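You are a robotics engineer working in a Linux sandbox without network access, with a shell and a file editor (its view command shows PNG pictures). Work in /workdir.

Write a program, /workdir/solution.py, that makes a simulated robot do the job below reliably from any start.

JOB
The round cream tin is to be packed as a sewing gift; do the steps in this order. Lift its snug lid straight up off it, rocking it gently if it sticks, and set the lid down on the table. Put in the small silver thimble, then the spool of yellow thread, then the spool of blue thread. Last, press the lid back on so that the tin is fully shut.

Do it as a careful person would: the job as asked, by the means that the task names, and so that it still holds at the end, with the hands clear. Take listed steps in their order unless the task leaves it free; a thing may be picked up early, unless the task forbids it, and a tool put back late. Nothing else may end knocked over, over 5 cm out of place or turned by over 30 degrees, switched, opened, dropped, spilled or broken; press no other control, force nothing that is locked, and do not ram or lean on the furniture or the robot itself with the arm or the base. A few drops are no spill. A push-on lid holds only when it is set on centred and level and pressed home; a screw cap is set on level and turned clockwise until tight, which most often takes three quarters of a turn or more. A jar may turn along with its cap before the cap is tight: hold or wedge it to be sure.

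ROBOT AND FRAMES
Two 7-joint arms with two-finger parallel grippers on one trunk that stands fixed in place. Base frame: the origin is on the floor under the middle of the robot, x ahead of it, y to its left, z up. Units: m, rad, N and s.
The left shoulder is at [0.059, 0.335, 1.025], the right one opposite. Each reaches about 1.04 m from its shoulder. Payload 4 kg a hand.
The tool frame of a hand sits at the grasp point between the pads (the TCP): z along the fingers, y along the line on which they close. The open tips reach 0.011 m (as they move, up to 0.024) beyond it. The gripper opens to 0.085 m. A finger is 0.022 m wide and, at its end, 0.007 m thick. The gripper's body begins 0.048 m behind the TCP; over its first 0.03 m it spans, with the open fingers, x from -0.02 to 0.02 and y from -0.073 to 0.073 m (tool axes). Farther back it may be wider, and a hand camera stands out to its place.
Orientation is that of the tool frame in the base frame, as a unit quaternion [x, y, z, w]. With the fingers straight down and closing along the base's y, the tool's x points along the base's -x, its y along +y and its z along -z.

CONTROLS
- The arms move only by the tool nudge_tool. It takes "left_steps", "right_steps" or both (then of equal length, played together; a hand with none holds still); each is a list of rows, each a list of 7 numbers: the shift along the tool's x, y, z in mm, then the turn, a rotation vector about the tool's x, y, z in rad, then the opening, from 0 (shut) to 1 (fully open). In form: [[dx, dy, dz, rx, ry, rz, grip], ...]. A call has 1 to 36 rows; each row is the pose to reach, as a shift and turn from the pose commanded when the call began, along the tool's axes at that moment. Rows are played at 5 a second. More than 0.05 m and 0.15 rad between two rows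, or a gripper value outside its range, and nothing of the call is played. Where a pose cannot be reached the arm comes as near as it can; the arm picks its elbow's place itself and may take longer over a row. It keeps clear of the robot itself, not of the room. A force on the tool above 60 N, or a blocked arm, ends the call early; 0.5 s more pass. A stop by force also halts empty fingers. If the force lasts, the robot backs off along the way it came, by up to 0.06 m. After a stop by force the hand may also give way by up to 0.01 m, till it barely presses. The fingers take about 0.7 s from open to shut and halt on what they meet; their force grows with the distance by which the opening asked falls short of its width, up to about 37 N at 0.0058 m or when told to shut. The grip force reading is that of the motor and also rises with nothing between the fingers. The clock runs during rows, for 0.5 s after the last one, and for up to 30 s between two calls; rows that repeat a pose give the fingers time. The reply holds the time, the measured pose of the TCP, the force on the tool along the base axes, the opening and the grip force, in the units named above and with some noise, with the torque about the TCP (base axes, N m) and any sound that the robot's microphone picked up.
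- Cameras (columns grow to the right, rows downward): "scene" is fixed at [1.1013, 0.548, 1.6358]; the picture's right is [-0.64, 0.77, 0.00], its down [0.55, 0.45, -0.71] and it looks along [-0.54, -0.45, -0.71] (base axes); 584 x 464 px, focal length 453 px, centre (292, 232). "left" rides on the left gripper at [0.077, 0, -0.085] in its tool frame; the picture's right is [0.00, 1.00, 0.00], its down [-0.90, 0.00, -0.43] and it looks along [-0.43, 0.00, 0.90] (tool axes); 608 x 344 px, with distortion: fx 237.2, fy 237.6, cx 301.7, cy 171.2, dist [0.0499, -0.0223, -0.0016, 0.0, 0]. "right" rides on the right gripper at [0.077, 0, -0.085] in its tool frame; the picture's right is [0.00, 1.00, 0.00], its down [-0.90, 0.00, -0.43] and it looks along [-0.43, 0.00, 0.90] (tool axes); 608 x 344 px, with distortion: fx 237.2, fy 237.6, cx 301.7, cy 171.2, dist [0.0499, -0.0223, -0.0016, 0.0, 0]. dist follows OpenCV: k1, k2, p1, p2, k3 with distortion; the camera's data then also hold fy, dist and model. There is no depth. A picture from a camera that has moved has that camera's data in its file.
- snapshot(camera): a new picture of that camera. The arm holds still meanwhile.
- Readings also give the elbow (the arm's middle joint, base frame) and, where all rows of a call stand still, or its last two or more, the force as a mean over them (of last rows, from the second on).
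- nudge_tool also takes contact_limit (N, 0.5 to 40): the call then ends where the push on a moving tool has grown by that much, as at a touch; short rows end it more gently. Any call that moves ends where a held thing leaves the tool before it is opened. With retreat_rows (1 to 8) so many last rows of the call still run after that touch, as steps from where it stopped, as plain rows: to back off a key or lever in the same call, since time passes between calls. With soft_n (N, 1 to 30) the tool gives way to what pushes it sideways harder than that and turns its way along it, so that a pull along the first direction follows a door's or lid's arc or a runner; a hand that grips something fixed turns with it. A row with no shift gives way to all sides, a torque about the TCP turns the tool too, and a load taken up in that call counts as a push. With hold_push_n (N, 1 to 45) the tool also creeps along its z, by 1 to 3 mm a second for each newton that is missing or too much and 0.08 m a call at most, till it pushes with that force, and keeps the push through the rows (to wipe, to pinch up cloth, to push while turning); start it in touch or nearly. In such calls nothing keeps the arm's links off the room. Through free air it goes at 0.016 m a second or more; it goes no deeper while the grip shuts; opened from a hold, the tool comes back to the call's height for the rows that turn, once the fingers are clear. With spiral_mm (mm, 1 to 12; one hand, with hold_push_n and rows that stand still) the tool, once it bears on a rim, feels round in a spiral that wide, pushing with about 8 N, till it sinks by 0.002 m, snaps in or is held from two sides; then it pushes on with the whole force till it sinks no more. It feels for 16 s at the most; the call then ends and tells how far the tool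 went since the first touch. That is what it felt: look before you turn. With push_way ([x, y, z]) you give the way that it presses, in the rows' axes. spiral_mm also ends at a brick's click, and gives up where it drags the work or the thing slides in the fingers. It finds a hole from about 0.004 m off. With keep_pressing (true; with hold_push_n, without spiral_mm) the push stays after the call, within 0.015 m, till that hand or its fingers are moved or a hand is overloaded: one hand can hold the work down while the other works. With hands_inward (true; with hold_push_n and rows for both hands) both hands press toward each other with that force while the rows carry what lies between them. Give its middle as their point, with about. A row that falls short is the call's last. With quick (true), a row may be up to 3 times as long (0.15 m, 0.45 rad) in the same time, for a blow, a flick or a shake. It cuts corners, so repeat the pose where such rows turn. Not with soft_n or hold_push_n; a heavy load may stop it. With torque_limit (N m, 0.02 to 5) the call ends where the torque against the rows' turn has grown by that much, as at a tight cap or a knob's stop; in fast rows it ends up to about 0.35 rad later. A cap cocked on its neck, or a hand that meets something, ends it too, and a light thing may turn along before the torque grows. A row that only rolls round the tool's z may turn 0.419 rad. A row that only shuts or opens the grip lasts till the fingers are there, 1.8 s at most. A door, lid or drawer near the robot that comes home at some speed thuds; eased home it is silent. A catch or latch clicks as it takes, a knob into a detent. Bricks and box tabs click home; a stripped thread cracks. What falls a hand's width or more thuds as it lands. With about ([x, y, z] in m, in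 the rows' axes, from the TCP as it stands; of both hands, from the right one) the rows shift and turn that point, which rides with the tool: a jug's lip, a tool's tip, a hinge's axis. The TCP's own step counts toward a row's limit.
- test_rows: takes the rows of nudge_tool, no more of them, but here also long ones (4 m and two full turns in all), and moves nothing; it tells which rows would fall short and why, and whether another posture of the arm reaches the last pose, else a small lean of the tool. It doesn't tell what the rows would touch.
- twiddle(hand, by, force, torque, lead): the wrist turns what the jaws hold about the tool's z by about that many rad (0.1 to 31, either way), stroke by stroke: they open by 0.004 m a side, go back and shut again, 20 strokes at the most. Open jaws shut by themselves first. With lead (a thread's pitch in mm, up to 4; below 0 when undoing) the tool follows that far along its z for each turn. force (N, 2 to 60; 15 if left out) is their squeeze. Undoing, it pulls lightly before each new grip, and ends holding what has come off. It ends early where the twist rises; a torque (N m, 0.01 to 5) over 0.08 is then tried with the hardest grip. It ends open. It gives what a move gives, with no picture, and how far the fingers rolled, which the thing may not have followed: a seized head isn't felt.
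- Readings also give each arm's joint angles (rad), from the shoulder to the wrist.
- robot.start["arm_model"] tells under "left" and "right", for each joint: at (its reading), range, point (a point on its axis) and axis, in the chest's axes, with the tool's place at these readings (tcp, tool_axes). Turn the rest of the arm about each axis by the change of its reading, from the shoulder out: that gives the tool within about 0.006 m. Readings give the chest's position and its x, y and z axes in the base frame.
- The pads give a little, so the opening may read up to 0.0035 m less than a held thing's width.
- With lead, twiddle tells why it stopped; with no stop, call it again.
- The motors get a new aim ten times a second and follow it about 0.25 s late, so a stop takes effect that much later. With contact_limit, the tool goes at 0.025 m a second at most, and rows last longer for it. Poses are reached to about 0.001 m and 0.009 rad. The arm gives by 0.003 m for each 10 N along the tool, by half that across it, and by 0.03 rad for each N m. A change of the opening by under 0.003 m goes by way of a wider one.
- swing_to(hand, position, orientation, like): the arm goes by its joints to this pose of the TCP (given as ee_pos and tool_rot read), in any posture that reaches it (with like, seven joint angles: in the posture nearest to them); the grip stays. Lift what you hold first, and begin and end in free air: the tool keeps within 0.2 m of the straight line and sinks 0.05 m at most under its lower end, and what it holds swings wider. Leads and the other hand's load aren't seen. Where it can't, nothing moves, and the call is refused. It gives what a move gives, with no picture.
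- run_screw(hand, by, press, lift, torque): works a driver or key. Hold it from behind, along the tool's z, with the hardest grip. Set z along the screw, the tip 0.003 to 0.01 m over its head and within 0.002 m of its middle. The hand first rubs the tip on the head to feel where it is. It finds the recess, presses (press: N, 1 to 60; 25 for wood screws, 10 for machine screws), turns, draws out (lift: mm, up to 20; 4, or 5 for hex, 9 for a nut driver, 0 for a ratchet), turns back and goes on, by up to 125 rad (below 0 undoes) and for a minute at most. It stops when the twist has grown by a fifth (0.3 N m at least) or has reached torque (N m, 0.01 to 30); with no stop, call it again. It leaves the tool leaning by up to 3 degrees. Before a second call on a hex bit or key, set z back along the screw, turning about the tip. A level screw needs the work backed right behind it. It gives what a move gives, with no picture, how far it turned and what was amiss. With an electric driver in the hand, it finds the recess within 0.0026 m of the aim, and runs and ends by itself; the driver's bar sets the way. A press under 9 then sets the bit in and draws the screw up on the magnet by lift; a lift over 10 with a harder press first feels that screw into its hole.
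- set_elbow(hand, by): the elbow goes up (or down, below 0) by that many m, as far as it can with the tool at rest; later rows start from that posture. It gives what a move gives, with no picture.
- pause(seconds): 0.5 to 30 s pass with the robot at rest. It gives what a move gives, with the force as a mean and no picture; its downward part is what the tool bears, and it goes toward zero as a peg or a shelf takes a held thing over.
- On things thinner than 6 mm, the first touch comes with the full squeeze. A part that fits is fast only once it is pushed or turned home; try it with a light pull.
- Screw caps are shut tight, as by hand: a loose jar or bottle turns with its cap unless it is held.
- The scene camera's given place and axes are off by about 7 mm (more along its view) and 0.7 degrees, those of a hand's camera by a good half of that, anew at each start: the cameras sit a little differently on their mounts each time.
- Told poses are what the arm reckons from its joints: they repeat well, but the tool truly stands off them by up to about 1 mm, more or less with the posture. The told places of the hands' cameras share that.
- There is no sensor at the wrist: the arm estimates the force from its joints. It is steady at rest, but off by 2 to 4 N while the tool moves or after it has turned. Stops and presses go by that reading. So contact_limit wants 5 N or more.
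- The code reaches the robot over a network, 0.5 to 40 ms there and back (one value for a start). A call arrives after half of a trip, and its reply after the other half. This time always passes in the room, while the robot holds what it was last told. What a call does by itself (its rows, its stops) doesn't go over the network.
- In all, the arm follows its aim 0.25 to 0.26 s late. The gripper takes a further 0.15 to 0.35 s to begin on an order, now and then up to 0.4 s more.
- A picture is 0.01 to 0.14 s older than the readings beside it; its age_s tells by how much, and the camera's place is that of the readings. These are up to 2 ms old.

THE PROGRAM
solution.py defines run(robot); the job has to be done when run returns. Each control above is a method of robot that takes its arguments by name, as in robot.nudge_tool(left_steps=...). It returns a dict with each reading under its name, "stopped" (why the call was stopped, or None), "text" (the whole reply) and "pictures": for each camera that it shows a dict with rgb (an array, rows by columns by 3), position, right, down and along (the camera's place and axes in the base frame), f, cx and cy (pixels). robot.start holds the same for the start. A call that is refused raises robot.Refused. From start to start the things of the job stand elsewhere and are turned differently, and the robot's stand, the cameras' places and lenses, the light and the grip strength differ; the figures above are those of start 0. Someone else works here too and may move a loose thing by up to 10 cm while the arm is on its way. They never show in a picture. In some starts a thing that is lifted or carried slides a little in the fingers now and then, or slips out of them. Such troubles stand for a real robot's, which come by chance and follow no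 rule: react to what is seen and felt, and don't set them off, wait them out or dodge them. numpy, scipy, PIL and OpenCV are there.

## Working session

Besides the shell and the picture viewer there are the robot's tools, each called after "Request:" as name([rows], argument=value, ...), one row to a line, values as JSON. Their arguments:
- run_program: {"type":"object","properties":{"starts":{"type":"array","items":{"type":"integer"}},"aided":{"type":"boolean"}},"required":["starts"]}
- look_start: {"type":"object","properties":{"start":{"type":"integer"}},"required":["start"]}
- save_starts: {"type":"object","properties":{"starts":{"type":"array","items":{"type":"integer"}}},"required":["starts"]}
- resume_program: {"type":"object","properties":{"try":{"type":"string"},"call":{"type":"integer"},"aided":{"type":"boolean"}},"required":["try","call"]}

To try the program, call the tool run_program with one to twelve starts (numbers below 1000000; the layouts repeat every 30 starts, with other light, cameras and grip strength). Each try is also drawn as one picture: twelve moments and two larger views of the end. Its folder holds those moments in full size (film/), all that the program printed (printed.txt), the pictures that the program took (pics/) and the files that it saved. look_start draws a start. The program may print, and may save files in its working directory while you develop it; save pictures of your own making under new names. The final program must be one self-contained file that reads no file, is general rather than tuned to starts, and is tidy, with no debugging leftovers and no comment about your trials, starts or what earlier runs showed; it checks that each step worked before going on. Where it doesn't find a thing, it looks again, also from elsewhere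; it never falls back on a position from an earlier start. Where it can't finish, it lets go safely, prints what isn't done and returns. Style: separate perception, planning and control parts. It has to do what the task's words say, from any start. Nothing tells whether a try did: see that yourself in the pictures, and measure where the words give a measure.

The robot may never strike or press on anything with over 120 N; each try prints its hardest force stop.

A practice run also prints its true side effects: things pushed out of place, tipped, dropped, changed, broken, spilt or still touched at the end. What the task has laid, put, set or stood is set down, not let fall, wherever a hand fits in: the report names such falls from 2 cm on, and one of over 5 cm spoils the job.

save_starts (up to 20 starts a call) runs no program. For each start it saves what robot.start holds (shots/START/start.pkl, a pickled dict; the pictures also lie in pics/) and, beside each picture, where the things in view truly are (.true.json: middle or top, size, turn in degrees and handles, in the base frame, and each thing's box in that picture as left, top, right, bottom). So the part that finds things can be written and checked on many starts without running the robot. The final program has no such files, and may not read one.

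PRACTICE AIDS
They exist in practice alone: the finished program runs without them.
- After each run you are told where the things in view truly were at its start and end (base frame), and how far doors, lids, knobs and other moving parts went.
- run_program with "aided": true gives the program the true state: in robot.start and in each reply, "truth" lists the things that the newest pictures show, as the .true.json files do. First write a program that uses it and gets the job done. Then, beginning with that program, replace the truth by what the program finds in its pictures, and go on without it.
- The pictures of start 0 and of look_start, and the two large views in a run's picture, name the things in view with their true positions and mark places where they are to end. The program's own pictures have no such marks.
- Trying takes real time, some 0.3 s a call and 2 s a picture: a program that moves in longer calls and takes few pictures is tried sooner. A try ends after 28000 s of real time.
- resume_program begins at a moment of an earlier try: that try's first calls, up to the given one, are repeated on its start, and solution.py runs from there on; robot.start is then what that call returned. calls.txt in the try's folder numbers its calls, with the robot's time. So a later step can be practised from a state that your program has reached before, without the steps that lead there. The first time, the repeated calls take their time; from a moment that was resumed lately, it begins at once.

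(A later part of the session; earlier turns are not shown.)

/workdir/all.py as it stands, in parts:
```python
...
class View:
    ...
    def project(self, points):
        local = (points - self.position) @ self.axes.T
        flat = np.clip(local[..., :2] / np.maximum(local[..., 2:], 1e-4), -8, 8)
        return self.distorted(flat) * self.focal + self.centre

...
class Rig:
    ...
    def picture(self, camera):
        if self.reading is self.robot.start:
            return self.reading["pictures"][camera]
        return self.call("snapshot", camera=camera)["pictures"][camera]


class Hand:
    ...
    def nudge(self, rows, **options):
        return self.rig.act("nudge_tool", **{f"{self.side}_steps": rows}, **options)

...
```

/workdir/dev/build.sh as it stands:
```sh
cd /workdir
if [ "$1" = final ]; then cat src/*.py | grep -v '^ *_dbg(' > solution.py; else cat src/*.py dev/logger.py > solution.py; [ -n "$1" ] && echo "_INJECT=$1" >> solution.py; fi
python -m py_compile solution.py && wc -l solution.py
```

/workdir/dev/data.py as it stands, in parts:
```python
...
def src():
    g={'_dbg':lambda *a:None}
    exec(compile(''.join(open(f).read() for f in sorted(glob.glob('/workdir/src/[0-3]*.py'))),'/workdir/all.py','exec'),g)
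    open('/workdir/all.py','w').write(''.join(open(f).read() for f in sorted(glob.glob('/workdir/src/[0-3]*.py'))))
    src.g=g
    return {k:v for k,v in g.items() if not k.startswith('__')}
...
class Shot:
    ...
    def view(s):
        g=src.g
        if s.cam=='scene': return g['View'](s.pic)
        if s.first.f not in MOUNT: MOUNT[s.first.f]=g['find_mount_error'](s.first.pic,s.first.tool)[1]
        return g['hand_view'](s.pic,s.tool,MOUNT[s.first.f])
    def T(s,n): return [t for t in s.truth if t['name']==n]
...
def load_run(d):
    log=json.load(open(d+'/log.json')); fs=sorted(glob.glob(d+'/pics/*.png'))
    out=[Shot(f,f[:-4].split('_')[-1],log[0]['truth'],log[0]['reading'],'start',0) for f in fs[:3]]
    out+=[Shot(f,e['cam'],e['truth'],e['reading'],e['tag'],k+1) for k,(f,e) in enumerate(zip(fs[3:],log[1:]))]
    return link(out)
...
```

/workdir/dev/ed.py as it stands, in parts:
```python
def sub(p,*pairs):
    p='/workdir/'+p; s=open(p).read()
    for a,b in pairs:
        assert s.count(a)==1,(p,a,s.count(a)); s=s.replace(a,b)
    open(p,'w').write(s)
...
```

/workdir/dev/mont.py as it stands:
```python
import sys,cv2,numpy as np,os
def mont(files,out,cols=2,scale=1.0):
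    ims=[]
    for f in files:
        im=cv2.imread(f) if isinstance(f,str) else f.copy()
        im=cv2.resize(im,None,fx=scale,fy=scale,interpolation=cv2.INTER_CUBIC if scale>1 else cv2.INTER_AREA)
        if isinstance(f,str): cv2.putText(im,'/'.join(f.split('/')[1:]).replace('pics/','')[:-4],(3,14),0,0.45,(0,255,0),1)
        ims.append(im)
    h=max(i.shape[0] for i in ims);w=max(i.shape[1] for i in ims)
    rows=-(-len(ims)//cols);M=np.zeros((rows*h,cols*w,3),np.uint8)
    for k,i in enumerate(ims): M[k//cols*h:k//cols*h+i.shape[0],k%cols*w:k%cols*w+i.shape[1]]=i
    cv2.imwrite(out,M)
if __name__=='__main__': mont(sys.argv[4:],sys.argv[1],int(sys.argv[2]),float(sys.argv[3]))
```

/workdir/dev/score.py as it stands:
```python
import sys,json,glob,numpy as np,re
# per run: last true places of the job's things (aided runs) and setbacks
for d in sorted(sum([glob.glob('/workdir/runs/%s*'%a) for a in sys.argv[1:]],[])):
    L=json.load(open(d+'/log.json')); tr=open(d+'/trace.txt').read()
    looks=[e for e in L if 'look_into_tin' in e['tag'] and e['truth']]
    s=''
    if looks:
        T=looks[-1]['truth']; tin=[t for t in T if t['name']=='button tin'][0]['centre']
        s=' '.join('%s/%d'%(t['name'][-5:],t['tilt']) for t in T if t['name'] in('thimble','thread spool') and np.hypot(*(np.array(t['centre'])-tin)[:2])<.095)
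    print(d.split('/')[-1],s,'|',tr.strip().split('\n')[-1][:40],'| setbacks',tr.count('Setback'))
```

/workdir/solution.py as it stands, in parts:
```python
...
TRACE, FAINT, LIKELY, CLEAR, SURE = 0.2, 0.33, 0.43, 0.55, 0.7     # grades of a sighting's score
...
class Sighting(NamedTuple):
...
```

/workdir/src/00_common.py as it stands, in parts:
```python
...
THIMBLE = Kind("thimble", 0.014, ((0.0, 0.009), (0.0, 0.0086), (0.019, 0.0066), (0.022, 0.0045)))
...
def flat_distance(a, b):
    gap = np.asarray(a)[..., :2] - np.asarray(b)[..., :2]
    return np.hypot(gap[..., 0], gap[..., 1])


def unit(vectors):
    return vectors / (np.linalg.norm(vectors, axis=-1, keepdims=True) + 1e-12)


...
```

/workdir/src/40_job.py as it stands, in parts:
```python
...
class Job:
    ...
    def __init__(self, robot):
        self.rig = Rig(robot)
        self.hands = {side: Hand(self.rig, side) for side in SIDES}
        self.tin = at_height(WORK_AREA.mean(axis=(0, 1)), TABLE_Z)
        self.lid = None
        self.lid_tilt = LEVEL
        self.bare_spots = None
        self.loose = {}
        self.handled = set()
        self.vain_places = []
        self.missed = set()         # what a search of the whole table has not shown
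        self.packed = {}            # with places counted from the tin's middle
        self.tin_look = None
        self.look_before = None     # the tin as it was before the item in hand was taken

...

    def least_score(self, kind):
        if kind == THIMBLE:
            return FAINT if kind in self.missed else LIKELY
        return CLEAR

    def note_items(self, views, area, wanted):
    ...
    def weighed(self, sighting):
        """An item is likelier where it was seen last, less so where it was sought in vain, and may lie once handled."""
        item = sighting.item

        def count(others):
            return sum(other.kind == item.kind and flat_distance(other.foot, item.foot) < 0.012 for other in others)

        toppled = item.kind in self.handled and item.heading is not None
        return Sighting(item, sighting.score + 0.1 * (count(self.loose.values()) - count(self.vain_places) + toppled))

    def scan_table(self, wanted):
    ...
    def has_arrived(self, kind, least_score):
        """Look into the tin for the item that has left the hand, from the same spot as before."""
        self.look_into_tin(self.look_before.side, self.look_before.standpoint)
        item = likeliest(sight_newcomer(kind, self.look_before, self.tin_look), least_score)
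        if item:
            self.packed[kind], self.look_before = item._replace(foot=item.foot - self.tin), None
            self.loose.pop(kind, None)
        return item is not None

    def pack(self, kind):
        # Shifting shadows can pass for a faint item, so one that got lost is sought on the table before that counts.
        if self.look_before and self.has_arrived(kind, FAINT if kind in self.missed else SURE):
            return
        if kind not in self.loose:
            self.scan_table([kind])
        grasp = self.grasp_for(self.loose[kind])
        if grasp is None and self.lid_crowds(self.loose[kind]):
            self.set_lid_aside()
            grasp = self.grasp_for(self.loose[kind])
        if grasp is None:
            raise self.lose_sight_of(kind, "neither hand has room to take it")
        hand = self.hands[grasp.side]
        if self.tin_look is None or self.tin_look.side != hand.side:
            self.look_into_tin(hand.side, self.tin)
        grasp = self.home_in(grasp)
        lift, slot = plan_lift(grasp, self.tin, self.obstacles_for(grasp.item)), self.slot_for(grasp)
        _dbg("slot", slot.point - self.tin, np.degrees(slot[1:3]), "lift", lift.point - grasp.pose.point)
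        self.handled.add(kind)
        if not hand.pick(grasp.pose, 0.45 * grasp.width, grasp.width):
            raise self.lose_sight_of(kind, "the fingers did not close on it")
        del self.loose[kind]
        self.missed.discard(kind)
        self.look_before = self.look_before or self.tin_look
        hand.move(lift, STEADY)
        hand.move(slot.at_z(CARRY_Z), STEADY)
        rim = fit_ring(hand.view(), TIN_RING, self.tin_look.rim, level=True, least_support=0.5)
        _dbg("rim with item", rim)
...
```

```bash
cd /workdir; for s in 233 234 236; do echo == $s; sed -n '/INJECT/,$p' runs/029_start$s/trace.txt | grep -E '^newcomer|^close|Setback|^sight thimble \[\S' | sed -E 's/Setback in .*: /SB /; s/sight thimble /s/; s/newcomer/NEW/; s/(=[-0-9.]+) \[.*/\1/' | tr '\n' ' '; echo; done; python dev/score.py 029; echo; echo true-lying sightings; for d in runs/018* runs/021* runs/028*; do sed -n '/INJECT/,/^close thimble/p' $d/trace.txt | grep -E '^sight thimble \[\S' | sed -E 's/sight thimble //; s/(=[-0-9.]+) \[.*/\1/' | head -5| tr '\n' ' '; echo; done
```

```text
== 233
SB it slipped from the fingers. NEW thimble [0.421, 0.147]L2.0=0.66 s[0.303, 0.627]L1.6=0.33 s[0.289, -0.547]=0.33 s[0.311, 0.638]L0.1=0.44 close thimble [0.314, 0.64]L0.3=-0.13 s[0.313, 0.635]L4.6=0.38 close thimble [0.311, 0.631]L4.5=-0.24 s[0.311, 0.638]L0.0=0.38 close thimble [0.312, 0.64]L0.0=-0.20 s[0.31, 0.636]L4.6=0.41 close thimble [0.306, 0.633]L4.8=-0.08 SB it is not where it was seen. NEW thimble [0.421, 0.148]L1.9=0.64 s[0.303, 0.626]L1.6=0.34 s[0.29, -0.557]=0.35 s[0.311, 0.637]L0.1=0.41 s[0.578, 0.653]L3.3=0.30 SB it is not where it was seen. NEW thimble [0.421, 0.147]L1.9=0.65 s[0.303, 0.622]L4.6=0.36 s[0.289, -0.547]=0.33 s[0.311, 0.637]L0.0=0.38 SB it is not where it was seen.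 NEW thimble [0.422, 0.148]L1.9=0.64 s[0.303, 0.622]L4.7=0.33 s[0.289, -0.547]=0.34 s[0.303, 0.621]L1.6=0.34 s[0.286, 0.115]L-0.0=0.24 s[0.318, 0.656]=0.29 s[0.801, -0.132]L4.3=0.37 s[0.757, -0.157]L6.0=0.37 s[0.754, -0.161]=0.33 close thimble [0.75, -0.153]L2.3=0.16 s[0.799, -0.161]L3.8=0.28 SB it is not where it was seen. NEW thimble [0.423, 0.144]L2.0=0.61 s[0.303, 0.622]L4.7=0.37 s[0.289, -0.556]=0.35 s[0.303, 0.621]L1.6=0.33 s[0.303, -0.206]=0.18 s[0.32, 0.656]=0.35 s[0.801, -0.133]L4.3=0.44 s[0.755, -0.158]L2.1=0.34 SB it is not where it was seen. NEW thimble [0.423, 0.145]L3.5=0.65 s[0.303, 0.622]L4.6=0.37 s[0.289, -0.56]=0.35 s[0.302, 0.616]L4.7=0.29 s[0.285, 0.137]L1.5=0.21 s[0.32, 0.656]=0.32 s[0.802, -0.132]L4.4=0.40 s[0.272, -0.305]L3.1=0.40 s[0.262, -0.35]L1.6=0.28 SB it is not where it was seen. 
== 234
SB it slipped from the fingers. NEW thimble [0.682, 0.005]L4.1=0.67 s[0.504, 0.481]L1.5=0.39 s[0.419, -0.734]L4.8=0.37 s[0.624, 0.509]L4.8=0.38 s[0.551, 0.569]L3.5=0.26 SB it is not where it was seen. NEW thimble [0.683, 0.005]L3.9=0.64 s[0.505, 0.48]L1.5=0.39 s[0.419, -0.733]L4.8=0.38 s[0.624, 0.509]L4.7=0.43 close thimble [0.507, 0.48]L4.6=0.24 SB the fingers did not close on it. NEW thimble [0.684, 0.004]L3.7=0.68 s[0.505, 0.481]L1.5=0.38 s[0.421, -0.729]=0.38 s[0.42, -0.884]L4.7=0.31 SB it is not where it was seen. NEW thimble [0.683, 0.005]L4.0=0.64 s[0.505, 0.481]L1.5=0.40 s[0.42, -0.711]L1.7=0.28 s[0.506, 0.469]L4.7=0.32 s[0.622, -0.399]L0.9=0.25 s[0.663, 0.313]=0.40 s[0.602, -0.384]=0.29 s[0.474, 0.069]L3.1=0.34 s[0.473, 0.146]L3.1=0.29 SB it is not where it was seen. NEW thimble [0.683, 0.004]L4.2=0.70 close yellow spool [0.573, -0.365]=1.05 SB it slipped from the fingers. NEW yellow spool [0.611, -0.105]=0.66 SB yellow spool. NEW yellow spool [0.61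, -0.105]=0.69 close blue spool [0.529, -0.459]=0.74 SB it slipped from the fingers. NEW blue spool [0.675, -0.099]L2.2=0.74 
== 236
SB it slipped from the fingers. NEW thimble [0.556, 0.043]L1.7=0.95 close yellow spool [0.692, -0.154]=1.06 SB it slipped from the fingers. NEW yellow spool [0.601, 0.082]=0.01 SB it slipped from the fingers. NEW yellow spool [0.695, 0.078]L4.4=0.71 close blue spool [0.582, -0.29]=1.22 SB it slipped from the fingers. NEW blue spool [0.693, 0.033]L2.3=0.80 
029_start233 imble/96 | Not done: put in the thimble, put in the | setbacks 7
029_start234 imble/96 spool/0 spool/90 | The tin is packed and shut. | setbacks 8
029_start236 imble/96 spool/90 spool/90 | The tin is packed and shut. | setbacks 4

true-lying sightings
[0.553, 0.151]L4.0=0.46 [0.699, -0.104]L5.5=0.20 [0.553, 0.154]L4.0=0.54 
[0.554, 0.315]=0.37 [0.474, -0.022]L-0.2=0.40 [0.556, 0.315]=0.48 [0.555, 0.315]=0.49 
[0.48, 0.383]L5.6=0.26 [0.476, -0.486]L0.2=0.22 [0.612, 0.184]L-0.1=0.24 [0.489, -0.392]=0.25 [0.642, 0.406]L1.5=0.19 
[0.649, 0.232]L0.2=0.41 [0.475, -0.424]L0.1=0.21 [0.652, 0.229]L1.5=0.29 [0.648, 0.232]L0.2=0.42 [0.694, -0.057]L4.8=0.18 
[0.278, 0.7]L0.0=0.34 [0.339, -0.507]=0.14 [0.628, 0.225]L4.0=0.37 [0.334, -0.389]L0.0=0.24 [0.375, 0.729]L0.1=0.33 
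[0.425, 0.702]=0.32 [0.468, -0.425]L0.1=0.19 [0.48, 0.098]=0.23 [0.476, -0.125]=0.25 [0.523, 0.738]L0.2=0.29 

[0.768, 0.156]L4.5=0.46 [0.475, -0.816]L4.6=0.38 [0.769, 0.156]L1.2=0.37 
[0.563, 0.26]L5.6=0.59 [0.476, -0.013]=0.31 [0.564, 0.257]L5.6=0.60 
[0.712, 0.137]=0.78 [0.703, -0.353]L1.2=0.27 [0.725, 0.131]L2.7=0.35 
[0.576, 0.213]=0.70 [0.499, -0.132]L4.6=0.18 [0.578, 0.211]=0.55 
[0.652, 0.17]L4.9=0.64 [0.478, -0.024]L3.0=0.31 [0.495, 0.143]L5.9=0.45 
[0.561, 0.336]L0.6=0.58 [0.477, -0.019]L-0.2=0.44 [0.562, 0.336]=0.49 
[0.536, 0.192]=0.85 [0.288, -0.545]=0.35 [0.537, 0.19]=0.69 
[0.679, 0.152]=0.89 [0.419, -0.733]L4.8=0.39 [0.678, 0.153]=0.90 
```

```bash
cd /workdir; cat > /tmp/e.py <<'EOF'
import sys; sys.path.insert(0,'dev')
from ed import *
sub('src/40_job.py',
 ('''        self.handled = set()
''','''        self.taken_from = {}
'''),
 ('''        self.handled.add(kind)
''','''        self.taken_from[kind] = grasp.item.foot
'''),
 ('''    def least_score(self, kind):
        if kind == THIMBLE:
            return FAINT if kind in self.missed else LIKELY
        return CLEAR
''','''    def least_score(self, kind, in_tin=False):
        """What a sighting needs to count. A spool shows better on the table than among the tin's shifting shadows."""
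        if kind != THIMBLE and not in_tin:
            return CLEAR
        if kind in self.missed:
            return FAINT
        return LIKELY if kind == THIMBLE else SURE
'''),
 ('''        # Shifting shadows can pass for a faint item, so one that got lost is sought on the table before that counts.
        if self.look_before and self.has_arrived(kind, FAINT if kind in self.missed else SURE):
''','''        if self.look_before and self.has_arrived(kind, self.least_score(kind, in_tin=True)):
'''),
 ('''less so where it was sought in vain, and may lie once handled."""''','''less so where it was sought in vain; it may lie where it fell."""'''),
 ('''        toppled = item.kind in self.handled and item.heading is not None
        return Sighting(item, sighting.score + 0.1 * (count(self.loose.values()) - count(self.vain_places) + toppled))
''','''        source = self.taken_from.get(item.kind)
        fallen = source is not None and item.heading is not None and detour(source, item.foot, self.tin) < 0.35
        return Sighting(item, sighting.score + 0.1 * (count(self.loose.values()) - count(self.vain_places) + fallen))
'''))
sub('src/00_common.py',
 ('''def unit(vectors):''','''def detour(start, by, end):
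    return flat_distance(start, by) + flat_distance(by, end) - flat_distance(start, end)


def unit(vectors):'''))
EOF
python /tmp/e.py; sh dev/build.sh final;  awk 'length>120' solution.py; sh dev/build.sh "{'move<pack':[2,4,6,8],'item':(0,50),'lid':(0,260),'seed':4}"
```

```text
1654 solution.py
1735 solution.py
```

Request:
run_program(starts=[233], aided=true)

```text
start 233: the program ran to its end; ended at 167 s after 96 calls; force stops 0; side effects: thimble was dropped, not set down; thread spool was dropped, not set down; thread spool was dropped, not set down; thimble was let fall 11 cm into its place; thread spool was let fall 11 cm into its place; thread spool was let fall 11 cm into its place; picture: runs/030_start233/film.png
truly, at the start (base frame, m): button tin middle [0.44, 0.1, 0.822], turned -90.0 degrees; thimble middle [0.522, 0.243, 0.791], turned 28.0 degrees; thread spool middle [0.335, -0.081, 0.801], turned 10.0 degrees; thread spool middle [0.372, -0.286, 0.801], turned -55.0 degrees; lid middle [0.44, 0.1, 0.868], turned -90.0 degrees; spare crest button middle [0.615, 0.16, 0.785], turned 40.0 degrees; spare crest button middle [0.63, 0.2, 0.785], turned -70.0 degrees; white dish middle [0.64, 0.36, 0.79], turned -90.0 degrees; spare crest button middle [0.685, 0.21, 0.785], turned -150.0 degrees
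truly, at the end (base frame, m): button tin middle [0.44, 0.1, 0.822], turned -90.0 degrees; lid middle [0.44, 0.1, 0.868], turned -90.0 degrees; white dish middle [0.64, 0.36, 0.79], turned -90.0 degrees
Setback in 'put in the thimble': it slipped from the fingers.
Setback in 'put in the yellow spool': it slipped from the fingers.
Setback in 'put in the blue spool': it slipped from the fingers.
The tin is packed and shut.
```

```bash
cd /workdir; python dev/score.py 030; sh dev/build.sh "{'move<pack':[2,6,10],'item':(190,400),'lid':(0,260),'seed':3}"
```

```text
030_start233 imble/0 spool/0 spool/0 | The tin is packed and shut. | setbacks 3
1735 solution.py
```

Request:
run_program(starts=[233,235,237,238], aided=true)

```text
start 233: the program ran to its end; ended at 276 s after 158 calls; force stops 0; side effects: none; picture: runs/031_start233/film.png
truly, at the start (base frame, m): button tin middle [0.44, 0.1, 0.822], turned -90.0 degrees; thimble middle [0.522, 0.243, 0.791], turned 28.0 degrees; thread spool middle [0.335, -0.081, 0.801], turned 10.0 degrees; thread spool middle [0.372, -0.286, 0.801], turned -55.0 degrees; lid middle [0.44, 0.1, 0.868], turned -90.0 degrees; spare crest button middle [0.615, 0.16, 0.785], turned 40.0 degrees; spare crest button middle [0.63, 0.2, 0.785], turned -70.0 degrees; white dish middle [0.64, 0.36, 0.79], turned -90.0 degrees; spare crest button middle [0.685, 0.21, 0.785], turned -150.0 degrees
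truly, at the end (base frame, m): button tin middle [0.44, 0.1, 0.822], turned -90.0 degrees; lid middle [0.44, 0.1, 0.868], turned -91.0 degrees; white dish middle [0.64, 0.36, 0.79], turned -90.0 degrees
truly, parts that move: chain-nose pliers grip turns from 21 (shut) to 0 (open) degrees: 20.8 at the start, 20.8 to 20.8 on the way, 20.8 at the end
Setback in 'put in the thimble': it slipped from the fingers.
Setback in 'put in the yellow spool': it slipped from the fingers.
Setback in 'put in the blue spool': it slipped from the fingers.
Setback in 'press the lid on': it slipped from the fingers.
The tin is packed and shut.

start 235: the program ran to its end; ended at 265 s after 145 calls; force stops 0; side effects: none; picture: runs/031_start235/film.png
truly, at the start (base frame, m): button tin middle [0.44, 0.0, 0.822], turned -90.0 degrees; thimble middle [0.481, 0.302, 0.791], turned -22.0 degrees; thread spool middle [0.363, -0.169, 0.801], turned -82.0 degrees; thread spool middle [0.414, -0.283, 0.801], turned -133.0 degrees; lid middle [0.44, 0.0, 0.868], turned -90.0 degrees; spare crest button middle [0.615, 0.06, 0.785], turned 40.0 degrees; spare crest button middle [0.63, 0.1, 0.785], turned -70.0 degrees; white dish middle [0.64, 0.26, 0.79], turned -90.0 degrees; spare crest button middle [0.685, 0.11, 0.785], turned -150.0 degrees
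truly, at the end (base frame, m): button tin middle [0.44, 0.0, 0.822], turned -90.0 degrees; thimble middle [0.424, 0.008, 0.792], turned 11.0 degrees; thread spool middle [0.384, 0.002, 0.798], turned 90.0 degrees; lid middle [0.44, 0.0, 0.868], turned -90.0 degrees; white dish middle [0.64, 0.26, 0.79], turned -90.0 degrees; button middle [0.485, 0.03, 0.786], turned -57.0 degrees
truly, parts that move: chain-nose pliers grip turns from 21 (shut) to 0 (open) degrees: 20.8 at the start, 20.8 to 20.8 on the way, 20.8 at the end; chain-nose pliers grip turns from 17 (shut) to 0 (open) degrees: 17 at the start, 17 to 17 on the way, 17 at the end
Setback in 'put in the thimble': it slipped from the fingers.
Setback in 'put in the yellow spool': it slipped from the fingers.
Setback in 'put in the blue spool': it slipped from the fingers.
The tin is packed and shut.

start 237: the program ran to its end; ended at 255 s after 145 calls; force stops 0; side effects: none; picture: runs/031_start237/film.png
truly, at the start (base frame, m): button tin middle [0.64, 0.05, 0.822], turned -90.0 degrees; thimble middle [0.586, 0.4, 0.791], turned -2.0 degrees; thread spool middle [0.573, -0.138, 0.801], turned -16.0 degrees; thread spool middle [0.69, -0.115, 0.801], turned -82.0 degrees; lid middle [0.64, 0.05, 0.868], turned -90.0 degrees
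truly, at the end (base frame, m): button tin middle [0.64, 0.05, 0.822], turned -90.0 degrees; thimble middle [0.633, 0.06, 0.792], turned 18.0 degrees; thread spool middle [0.597, 0.033, 0.798], turned -71.0 degrees; lid middle [0.64, 0.05, 0.868], turned -90.0 degrees; button middle [0.685, 0.08, 0.786], turned -57.0 degrees; white dish middle [0.84, 0.31, 0.79], turned -90.0 degrees
truly, parts that move: chain-nose pliers grip turns from 17 (shut) to 0 (open) degrees: 17 at the start, 17 to 17 on the way, 17 at the end; chain-nose pliers grip turns from 21 (shut) to 0 (open) degrees: 20.8 at the start, 20.8 to 20.8 on the way, 20.8 at the end
Setback in 'put in the thimble': it slipped from the fingers.
Setback in 'put in the yellow spool': it slipped from the fingers.
Setback in 'put in the blue spool': it slipped from the fingers.
The tin is packed and shut.

start 238: the program ran to its end; ended at 279 s after 128 calls; force stops 0; side effects: none; picture: runs/031_start238/film.png
truly, at the start (base frame, m): button tin middle [0.64, 0.05, 0.822], turned -90.0 degrees; thimble middle [0.651, 0.49, 0.791], turned -139.0 degrees; thread spool middle [0.71, -0.115, 0.801], turned 55.0 degrees; thread spool middle [0.695, -0.301, 0.801], turned 123.0 degrees; lid middle [0.64, 0.05, 0.868], turned -90.0 degrees
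truly, at the end (base frame, m): button tin middle [0.64, 0.05, 0.822], turned -90.0 degrees; thimble middle [0.814, 0.389, 0.788], turned 174.0 degrees; thread spool middle [0.71, -0.115, 0.801], turned 55.0 degrees; thread spool middle [0.695, -0.301, 0.801], turned 123.0 degrees; lid middle [0.67, 0.293, 0.797], turned -68.0 degrees; button middle [0.605, 0.09, 0.786], turned 42.0 degrees; button middle [0.65, 0.1, 0.786], turned -90.0 degrees; button middle [0.67, 0.0, 0.786], turned 9.0 degrees; white dish middle [0.84, 0.31, 0.79], turned -90.0 degrees; button middle [0.685, 0.08, 0.786], turned -57.0 degrees; button middle [0.695, 0.04, 0.786], turned -24.0 degrees
Setback in 'put in the thimble': it slipped from the fingers.
Setback in 'put in the thimble': the fingers did not close on it.
Setback in 'put in the thimble': it is not where it was seen.
Setback in 'put in the thimble': it is not where it was seen.
Setback in 'put in the thimble': it is not where it was seen.
Setback in 'put in the thimble': it is not where it was seen.
Setback in 'put in the thimble': it is not where it was seen.
Not done: put in the thimble, put in the yellow spool, put in the blue spool, press the lid on.
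```

```bash
cd /workdir; sed -n '/INJECT/,$p' runs/031_start238/trace.txt | grep -E '^newcomer|^close|Setback|^sight thimble \[\S|thimble\[|<pick' | sed -E 's/Setback in .*: /SB /; s/sight thimble /s/; s/newcomer/NEW/; s/ F \[[^]]*\]//; s/q7 [-0-9.]+//' | cut -c1-170 | head -40; python - <<'EOF'
import sys; sys.path.insert(0,'dev')
from data import *
src()
S=[s for s in load_run('runs/031_start238') if s.cam=='left' and s.k>11]
ims=[]
for s in S[:4]:
    im=cv2.imread(s.f); t=s.T('thimble')
    if t: cv2.circle(im,tuple(int(x) for x in s.view.project(np.array(t[0]['centre']))),22,(0,255,0),1)
    cv2.putText(im,s.tag[:30],(3,14),0,.45,(0,255,0),1); ims.append(im)
mont(ims,'v/a.png',2)
EOF
```

```text
  #34 60.7  move<pack L [0.6449, 0.2269, 0.9308] o 0.0  the held thing left the tool   thimble[0.814, 0.389, 0.788]/96
SB it slipped from the fingers.
NEW thimble []
s[0.503, 0.581]L1.5=0.39 [0.404, 0.571]L0.0=0.36
s[0.753, -0.335]L1.3=0.21 [0.675, -0.069]L0.1=0.19
s[0.625, 0.609]L4.7=0.45 [0.504, 0.587]=0.40
close thimble [0.512, 0.59]L0.3=-0.13 [181.3751   0.    ] 0.018
s[0.524, 0.71]L3.5=0.42 [0.511, 0.586]L4.6=0.37
close thimble [0.508, 0.583]L4.3=-0.19 [84.4996  0.    ] 0.018
s[0.503, 0.588]=0.38 [0.468, 0.656]=0.36
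close thimble [0.505, 0.582]L4.7=-0.09 [91.3751  0.    ] 0.018
s[0.632, 0.61]L4.7=0.41 [0.504, 0.587]=0.39
close thimble [0.508, 0.578]L4.7=0.24 [90.  0.] 0.018
  #63 126.0  feel<pick<pack L [0.5094, 0.5783, 0.8063] o 0.0381    
  #64 127.3  set_fingers<pick<pack L [0.5094, 0.5782, 0.8064] o 0.0    
  #65 128.7  set_fingers<pick<pack L [0.5094, 0.5783, 0.8064] o 0.0381    
SB the fingers did not close on it.
NEW thimble []
s[0.503, 0.581]L1.5=0.38 [0.404, 0.571]L-0.0=0.37
s[0.482, -0.025]L3.1=0.34 [0.753, -0.334]L1.3=0.19
s[0.447, 0.691]L3.4=0.40 [0.503, 0.586]L4.7=0.32
s[0.475, 0.802]L3.5=0.39 [0.562, 0.645]=0.38
SB it is not where it was seen.
NEW thimble []
s[0.503, 0.582]L1.5=0.38 [0.404, 0.571]L-0.0=0.37
s[0.753, -0.334]L1.3=0.19 [0.503, -0.132]=0.14
s[0.447, 0.691]L3.4=0.38 [0.502, 0.593]=0.27
SB it is not where it was seen.
NEW thimble []
s[0.402, 0.577]L3.2=0.39 [0.503, 0.582]L1.5=0.36
s[0.482, -0.025]L3.1=0.33 [0.753, -0.335]L1.3=0.19
s[0.471, 0.105]L5.9=0.42 [0.398, 0.064]L3.1=0.22
s[0.467, 0.222]L3.0=0.39 [0.454, 0.263]=0.27
s[0.458, 0.296]L3.0=0.34 [0.458, 0.344]=0.27
s[0.369, 0.462]L3.1=0.45 [0.454, 0.332]L3.2=0.26
SB it is not where it was seen.
NEW thimble []
s[0.503, 0.582]L1.5=0.39 [0.404, 0.57]L0.0=0.37
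s[0.482, -0.027]L3.1=0.33 [0.753, -0.335]L1.3=0.18
s[0.402, 0.736]L3.3=0.41 [0.27, 0.634]L4.6=0.32
```

View /workdir/v/a.png

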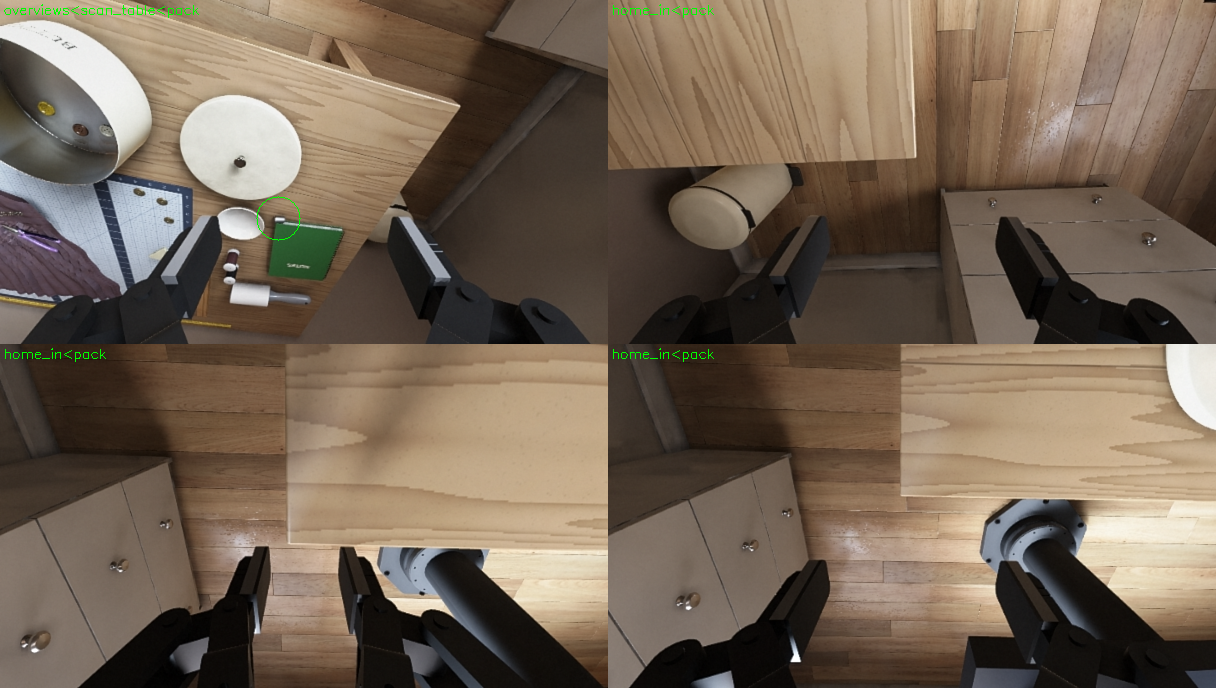

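```bash
cd /workdir; sh dev/build.sh final; awk 'length>120' solution.py; grep -nE '_dbg|_INJECT|truth|open\(' solution.py; cp solution.py /tmp/solution_v2.py
```

```text
1654 solution.py
```

Request:
run_program(starts=[325,326,327,328,329,330,331,332,333,334,335,336])

```text
start 325: the program ran to its end; ended at 176 s after 99 calls; force stops 0; side effects: none; picture: runs/032_start325/film.png
truly, at the start (base frame, m): button tin middle [0.44, 0.0, 0.822], turned -90.0 degrees; thimble middle [0.481, 0.302, 0.791], turned -22.0 degrees; thread spool middle [0.363, -0.169, 0.801], turned -82.0 degrees; thread spool middle [0.414, -0.283, 0.801], turned -133.0 degrees; lid middle [0.44, 0.0, 0.868], turned -90.0 degrees; spare crest button middle [0.615, 0.06, 0.785], turned 40.0 degrees; sewn crest button middle [0.72, -0.261, 0.786], turned -89.0 degrees
truly, at the end (base frame, m): button tin middle [0.44, 0.0, 0.822], turned -90.0 degrees; thimble middle [0.422, 0.008, 0.795], turned 76.0 degrees; thread spool middle [0.422, -0.026, 0.805], turned 151.0 degrees; thread spool middle [0.457, 0.009, 0.805], turned -116.0 degrees; lid middle [0.44, 0.0, 0.868], turned -90.0 degrees; button middle [0.485, 0.03, 0.786], turned -57.0 degrees; white dish middle [0.64, 0.26, 0.79], turned -90.0 degrees
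truly, parts that move: chain-nose pliers grip turns from 21 (shut) to 0 (open) degrees: 20.8 at the start, 20.8 to 20.8 on the way, 20.8 at the end
The tin is packed and shut.

start 326: the program ran to its end; ended at 176 s after 103 calls; force stops 0; side effects: none; picture: runs/032_start326/film.png
truly, at the start (base frame, m): button tin middle [0.64, 0.05, 0.822], turned -90.0 degrees; thimble middle [0.688, 0.495, 0.791], turned 17.0 degrees; thread spool middle [0.691, -0.154, 0.801], turned 39.0 degrees; thread spool middle [0.581, -0.29, 0.801], turned 133.0 degrees; lid middle [0.64, 0.05, 0.868], turned -90.0 degrees
truly, at the end (base frame, m): button tin middle [0.64, 0.05, 0.822], turned -90.0 degrees; lid middle [0.64, 0.05, 0.868], turned -90.0 degrees; white dish middle [0.84, 0.31, 0.79], turned -90.0 degrees
truly, parts that move: chain-nose pliers grip turns from 17 (shut) to 0 (open) degrees: 17 at the start, 17 to 17 on the way, 17 at the end
The tin is packed and shut.

start 327: the program ran to its end; ended at 173 s after 99 calls; force stops 0; side effects: none; picture: runs/032_start327/film.png
truly, at the start (base frame, m): button tin middle [0.64, 0.05, 0.822], turned -90.0 degrees; thimble middle [0.586, 0.4, 0.791], turned -2.0 degrees; thread spool middle [0.573, -0.138, 0.801], turned -17.0 degrees; thread spool middle [0.69, -0.115, 0.801], turned -82.0 degrees; lid middle [0.64, 0.05, 0.868], turned -90.0 degrees
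truly, at the end (base frame, m): button tin middle [0.64, 0.05, 0.822], turned -90.0 degrees; thimble middle [0.622, 0.059, 0.795], turned 84.0 degrees; thread spool middle [0.622, 0.016, 0.805], turned -114.0 degrees; lid middle [0.64, 0.05, 0.868], turned -92.0 degrees; button middle [0.685, 0.08, 0.786], turned -57.0 degrees; white dish middle [0.84, 0.31, 0.79], turned -90.0 degrees
truly, parts that move: chain-nose pliers grip turns from 17 (shut) to 0 (open) degrees: 17 at the start, 17 to 17 on the way, 17 at the end; chain-nose pliers grip turns from 21 (shut) to 0 (open) degrees: 20.8 at the start, 20.8 to 20.8 on the way, 20.8 at the end
The tin is packed and shut.

start 328: the program ran to its end; ended at 305 s after 198 calls; force stops 7, the hardest at 76 N; side effects: button tin was pushed out of place; picture: runs/032_start328/film.png
truly, at the start (base frame, m): button tin middle [0.64, 0.05, 0.822], turned -90.0 degrees; thimble middle [0.651, 0.49, 0.791], turned -139.0 degrees; thread spool middle [0.71, -0.115, 0.801], turned 55.0 degrees; thread spool middle [0.695, -0.301, 0.801], turned 123.0 degrees; lid middle [0.64, 0.05, 0.868], turned -90.0 degrees
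truly, at the end (base frame, m): button tin middle [0.65, 0.301, 0.822], turned -70.0 degrees; lid middle [0.656, 0.28, 0.878], turned -71.0 degrees; white dish middle [0.84, 0.31, 0.79], turned -90.0 degrees
truly, parts that move: chain-nose pliers grip turns from 17 (shut) to 0 (open) degrees: 17 at the start, 17 to 17 on the way, 17 at the end; chain-nose pliers grip turns from 21 (shut) to 0 (open) degrees: 20.8 at the start, 20.8 to 20.8 on the way, 20.8 at the end
Setback in 'press the lid on': it slipped from the fingers.
Setback in 'press the lid on': the lid hangs askew.
Backing off: stopped in row 9 (left hand): the force on the tool passed its limit at 74 N (the readings are from after the stop); the commanded pose is now the measured one.
Backing off: stopped in row 9 (left hand): the force on the tool passed its limit at 68 N (the readings are from after the stop); the commanded pose is now the measured one.
Backing off: stopped in row 9 (left hand): the force on the tool passed its limit at 75 N (the readings are from after the stop); the commanded pose is now the measured one.
Setback in 'press the lid on': it slipped from the fingers.
Setback in 'press the lid on': stopped in row 9 (left hand): the force on the tool passed its limit at 71 N (the readings are from after the stop); the commanded pose is now the measured one.
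Setback in 'press the lid on': stopped in row 9 (left hand): the force on the tool passed its limit at 76 N (the readings are from after the stop); the commanded pose is now the measured one.
Setback in 'press the lid on': stopped in row 9 (left hand): the force on the tool passed its limit at 71 N (the readings are from after the stop); the commanded pose is now the measured one.
Setback in 'press the lid on': stopped in row 9 (left hand): the force on the tool passed its limit at 68 N (the readings are from after the stop); the commanded pose is now the measured one.
Not done: press the lid on.

start 329: the program ran to its end; ended at 174 s after 99 calls; force stops 0; side effects: none; picture: runs/032_start329/film.png
truly, at the start (base frame, m): button tin middle [0.64, 0.0, 0.822], turned -90.0 degrees; thimble middle [0.72, 0.309, 0.791], turned -174.0 degrees; thread spool middle [0.573, -0.413, 0.801], turned -48.0 degrees; thread spool middle [0.515, -0.327, 0.801], turned -138.0 degrees; lid middle [0.64, 0.0, 0.868], turned -90.0 degrees
truly, at the end (base frame, m): button tin middle [0.64, 0.0, 0.822], turned -90.0 degrees; thimble middle [0.622, 0.01, 0.795], turned -82.0 degrees; thread spool middle [0.659, -0.01, 0.805], turned -56.0 degrees; thread spool middle [0.624, -0.034, 0.805], turned -81.0 degrees; lid middle [0.64, 0.0, 0.868], turned -90.0 degrees; button middle [0.685, 0.03, 0.786], turned -57.0 degrees; white dish middle [0.84, 0.26, 0.79], turned -90.0 degrees
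truly, parts that move: chain-nose pliers grip turns from 17 (shut) to 0 (open) degrees: 17 at the start, 17 to 17 on the way, 17 at the end; chain-nose pliers grip turns from 21 (shut) to 0 (open) degrees: 20.8 at the start, 20.8 to 20.8 on the way, 20.8 at the end; chain-nose pliers grip turns from 21 (shut) to 0 (open) degrees: 20.8 at the start, 20.8 to 20.8 on the way, 20.8 at the end
The tin is packed and shut.

start 330: the program ran to its end; ended at 189 s after 107 calls; force stops 0; side effects: none; picture: runs/032_start330/film.png
truly, at the start (base frame, m): button tin middle [0.64, 0.05, 0.822], turned -90.0 degrees; thimble middle [0.632, 0.497, 0.791], turned 113.0 degrees; thread spool middle [0.559, -0.256, 0.801], turned 123.0 degrees; thread spool middle [0.747, -0.409, 0.801], turned 54.0 degrees; lid middle [0.64, 0.05, 0.868], turned -90.0 degrees
truly, at the end (base frame, m): button tin middle [0.64, 0.05, 0.822], turned -90.0 degrees; lid middle [0.64, 0.05, 0.868], turned -90.0 degrees; white dish middle [0.84, 0.31, 0.79], turned -90.0 degrees
truly, parts that move: chain-nose pliers grip turns from 21 (shut) to 0 (open) degrees: 20.8 at the start, 20.8 to 20.8 on the way, 20.8 at the end
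The tin is packed and shut.

start 331: the program ran to its end; ended at 189 s after 112 calls; force stops 0; side effects: none; picture: runs/032_start331/film.png
truly, at the start (base frame, m): button tin middle [0.64, 0.05, 0.822], turned -90.0 degrees; thimble middle [0.691, 0.253, 0.791], turned -64.0 degrees; thread spool middle [0.547, -0.31, 0.801], turned 80.0 degrees; thread spool middle [0.614, -0.261, 0.801], turned 91.0 degrees; lid middle [0.64, 0.05, 0.868], turned -90.0 degrees
truly, at the end (base frame, m): button tin middle [0.64, 0.05, 0.822], turned -90.0 degrees; lid middle [0.64, 0.05, 0.868], turned -92.0 degrees; white dish middle [0.84, 0.31, 0.79], turned -90.0 degrees
truly, parts that move: chain-nose pliers grip turns from 17 (shut) to 0 (open) degrees: 17 at the start, 17 to 17 on the way, 17 at the end
Setback in 'press the lid on': it slipped from the fingers.
The tin is packed and shut.

start 332: the program ran to its end; ended at 183 s after 99 calls; force stops 0; side effects: none; picture: runs/032_start332/film.png
truly, at the start (base frame, m): button tin middle [0.64, 0.0, 0.822], turned -90.0 degrees; thimble middle [0.727, 0.284, 0.791], turned 125.0 degrees; thread spool middle [0.732, -0.335, 0.801], turned 151.0 degrees; thread spool middle [0.616, -0.318, 0.801], turned 68.0 degrees; lid middle [0.64, 0.0, 0.868], turned -90.0 degrees
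truly, at the end (base frame, m): button tin middle [0.64, 0.0, 0.822], turned -90.0 degrees; lid middle [0.64, 0.0, 0.868], turned -90.0 degrees; white dish middle [0.84, 0.26, 0.79], turned -90.0 degrees
truly, parts that move: chain-nose pliers grip turns from 21 (shut) to 0 (open) degrees: 20.8 at the start, 20.8 to 20.8 on the way, 20.8 at the end; chain-nose pliers grip turns from 17 (shut) to 0 (open) degrees: 17 at the start, 17 to 17 on the way, 17 at the end; chain-nose pliers grip turns from 21 (shut) to 0 (open) degrees: 20.8 at the start, 20.8 to 20.8 on the way, 20.8 at the end
The tin is packed and shut.

start 333: the program ran to its end; ended at 181 s after 102 calls; force stops 0; side effects: none; picture: runs/032_start333/film.png
truly, at the start (base frame, m): button tin middle [0.64, -0.05, 0.822], turned -90.0 degrees; thimble middle [0.613, 0.309, 0.791], turned 124.0 degrees; thread spool middle [0.661, -0.187, 0.801], turned 65.0 degrees; thread spool middle [0.542, -0.232, 0.801], turned 114.0 degrees; lid middle [0.64, -0.05, 0.868], turned -90.0 degrees
truly, at the end (base frame, m): button tin middle [0.64, -0.05, 0.822], turned -90.0 degrees; thimble middle [0.622, -0.051, 0.795], turned 92.0 degrees; thread spool middle [0.658, -0.06, 0.805], turned -75.0 degrees; thread spool middle [0.613, -0.086, 0.805], turned -9.0 degrees; lid middle [0.64, -0.05, 0.868], turned -90.0 degrees; white dish middle [0.84, 0.21, 0.79], turned -90.0 degrees; button middle [0.685, -0.02, 0.786], turned -57.0 degrees
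truly, parts that move: chain-nose pliers grip turns from 21 (shut) to 0 (open) degrees: 20.8 at the start, 20.8 to 20.8 on the way, 20.8 at the end; chain-nose pliers grip turns from 17 (shut) to 0 (open) degrees: 17 at the start, 17 to 17 on the way, 17 at the end; chain-nose pliers grip turns from 21 (shut) to 0 (open) degrees: 20.8 at the start, 20.8 to 20.8 on the way, 20.8 at the end; chain-nose pliers grip turns from 17 (shut) to 0 (open) degrees: 17 at the start, 17 to 17 on the way, 17 at the end
The tin is packed and shut.

start 334: the program ran to its end; ended at 176 s after 99 calls; force stops 0; side effects: none; picture: runs/032_start334/film.png
truly, at the start (base frame, m): button tin middle [0.64, 0.0, 0.822], turned -90.0 degrees; thimble middle [0.744, 0.141, 0.791], turned 35.0 degrees; thread spool middle [0.637, -0.419, 0.801], turned -34.0 degrees; thread spool middle [0.63, -0.207, 0.801], turned -83.0 degrees; lid middle [0.64, 0.0, 0.868], turned -90.0 degrees
truly, at the end (base frame, m): button tin middle [0.64, 0.0, 0.822], turned -90.0 degrees; lid middle [0.64, 0.0, 0.868], turned -90.0 degrees; white dish middle [0.84, 0.26, 0.79], turned -90.0 degrees
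truly, parts that move: chain-nose pliers grip turns from 21 (shut) to 0 (open) degrees: 20.8 at the start, 20.8 to 20.8 on the way, 20.8 at the end
The tin is packed and shut.

start 335: the program ran to its end; ended at 177 s after 99 calls; force stops 0; side effects: none; picture: runs/032_start335/film.png
truly, at the start (base frame, m): button tin middle [0.64, 0.05, 0.822], turned -90.0 degrees; thimble middle [0.677, 0.253, 0.791], turned -178.0 degrees; thread spool middle [0.594, -0.347, 0.801], turned 176.0 degrees; thread spool middle [0.698, -0.41, 0.801], turned -178.0 degrees; lid middle [0.64, 0.05, 0.868], turned -90.0 degrees
truly, at the end (base frame, m): button tin middle [0.64, 0.05, 0.822], turned -90.0 degrees; lid middle [0.64, 0.05, 0.868], turned -89.0 degrees; white dish middle [0.84, 0.31, 0.79], turned -90.0 degrees
truly, parts that move: chain-nose pliers grip turns from 21 (shut) to 0 (open) degrees: 20.8 at the start, 20.8 to 20.8 on the way, 20.8 at the end; chain-nose pliers grip turns from 17 (shut) to 0 (open) degrees: 17 at the start, 17 to 17 on the way, 17 at the end
The tin is packed and shut.

start 336: the program ran to its end; ended at 182 s after 103 calls; force stops 0; side effects: none; picture: runs/032_start336/film.png
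truly, at the start (base frame, m): button tin middle [0.64, 0.0, 0.822], turned -90.0 degrees; thimble middle [0.542, 0.197, 0.791], turned 117.0 degrees; thread spool middle [0.528, -0.29, 0.801], turned -51.0 degrees; thread spool middle [0.613, -0.313, 0.801], turned 61.0 degrees; lid middle [0.64, 0.0, 0.868], turned -90.0 degrees
truly, at the end (base frame, m): button tin middle [0.64, 0.0, 0.822], turned -90.0 degrees; lid middle [0.64, 0.0, 0.869], turned -89.0 degrees; white dish middle [0.84, 0.26, 0.79], turned -90.0 degrees
truly, parts that move: chain-nose pliers grip turns from 21 (shut) to 0 (open) degrees: 20.8 at the start, 20.8 to 20.8 on the way, 20.8 at the end
The tin is packed and shut.
```

```bash
cd /workdir; P=runs/032_start328/pics; ls $P/*.png | xargs -n1 basename | sed -n '24,$p' | tr '\n' ' '; echo; sed -n 82,125p runs/032_start328/calls.txt | sed 's/nudge_tool/n/; s/snapshot/S/; s/ s / /' | tr '\n' ';'; python dev/mont.py v/a.png 3 0.75 $(ls $P/*.png | sed -n '27,38p')
```

```text
096_right.png 099_left.png 100_right.png 103_left.png 105_left.png 112_left.png 114_left.png 115_right.png 117_left.png 120_left.png 125_right.png 126_left.png 140_left.png 142_left.png 144_left.png 146_left.png 147_right.png 149_left.png 165_left.png 167_left.png 169_left.png 170_right.png 173_left.png 188_left.png 190_left.png 192_left.png 193_right.png 195_left.png 211_left.png 213_left.png 215_left.png 216_right.png 218_left.png 
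82 152.5 n;83 152.6 S;84 154.1 n;85 155.4 n;86 158.2 n;87 159.5 n;88 161.0 n;89 161.0 S;90 163.6 n;91 163.7 S;92 163.7 S;93 166.0 n;94 166.1 S;95 168.0 n;96 168.1 S;97 169.6 n;98 170.9 n;99 173.9 n;100 176.8 n;101 176.8 S;102 176.9 S;103 181.3 n;104 183.5 n;105 185.3 n;106 186.6 n;107 188.8 n;108 190.5 n;109 191.8 n;110 194.0 n;111 196.4 n;112 197.7 n;113 197.7 S;114 201.4 n;115 201.4 S;116 203.0 n;117 203.0 S;118 204.4 n;119 204.4 S;120 204.5 S;121 206.5 n;122 206.5 S;123 208.1 n;124 209.2 n;125 210.9 n;
```

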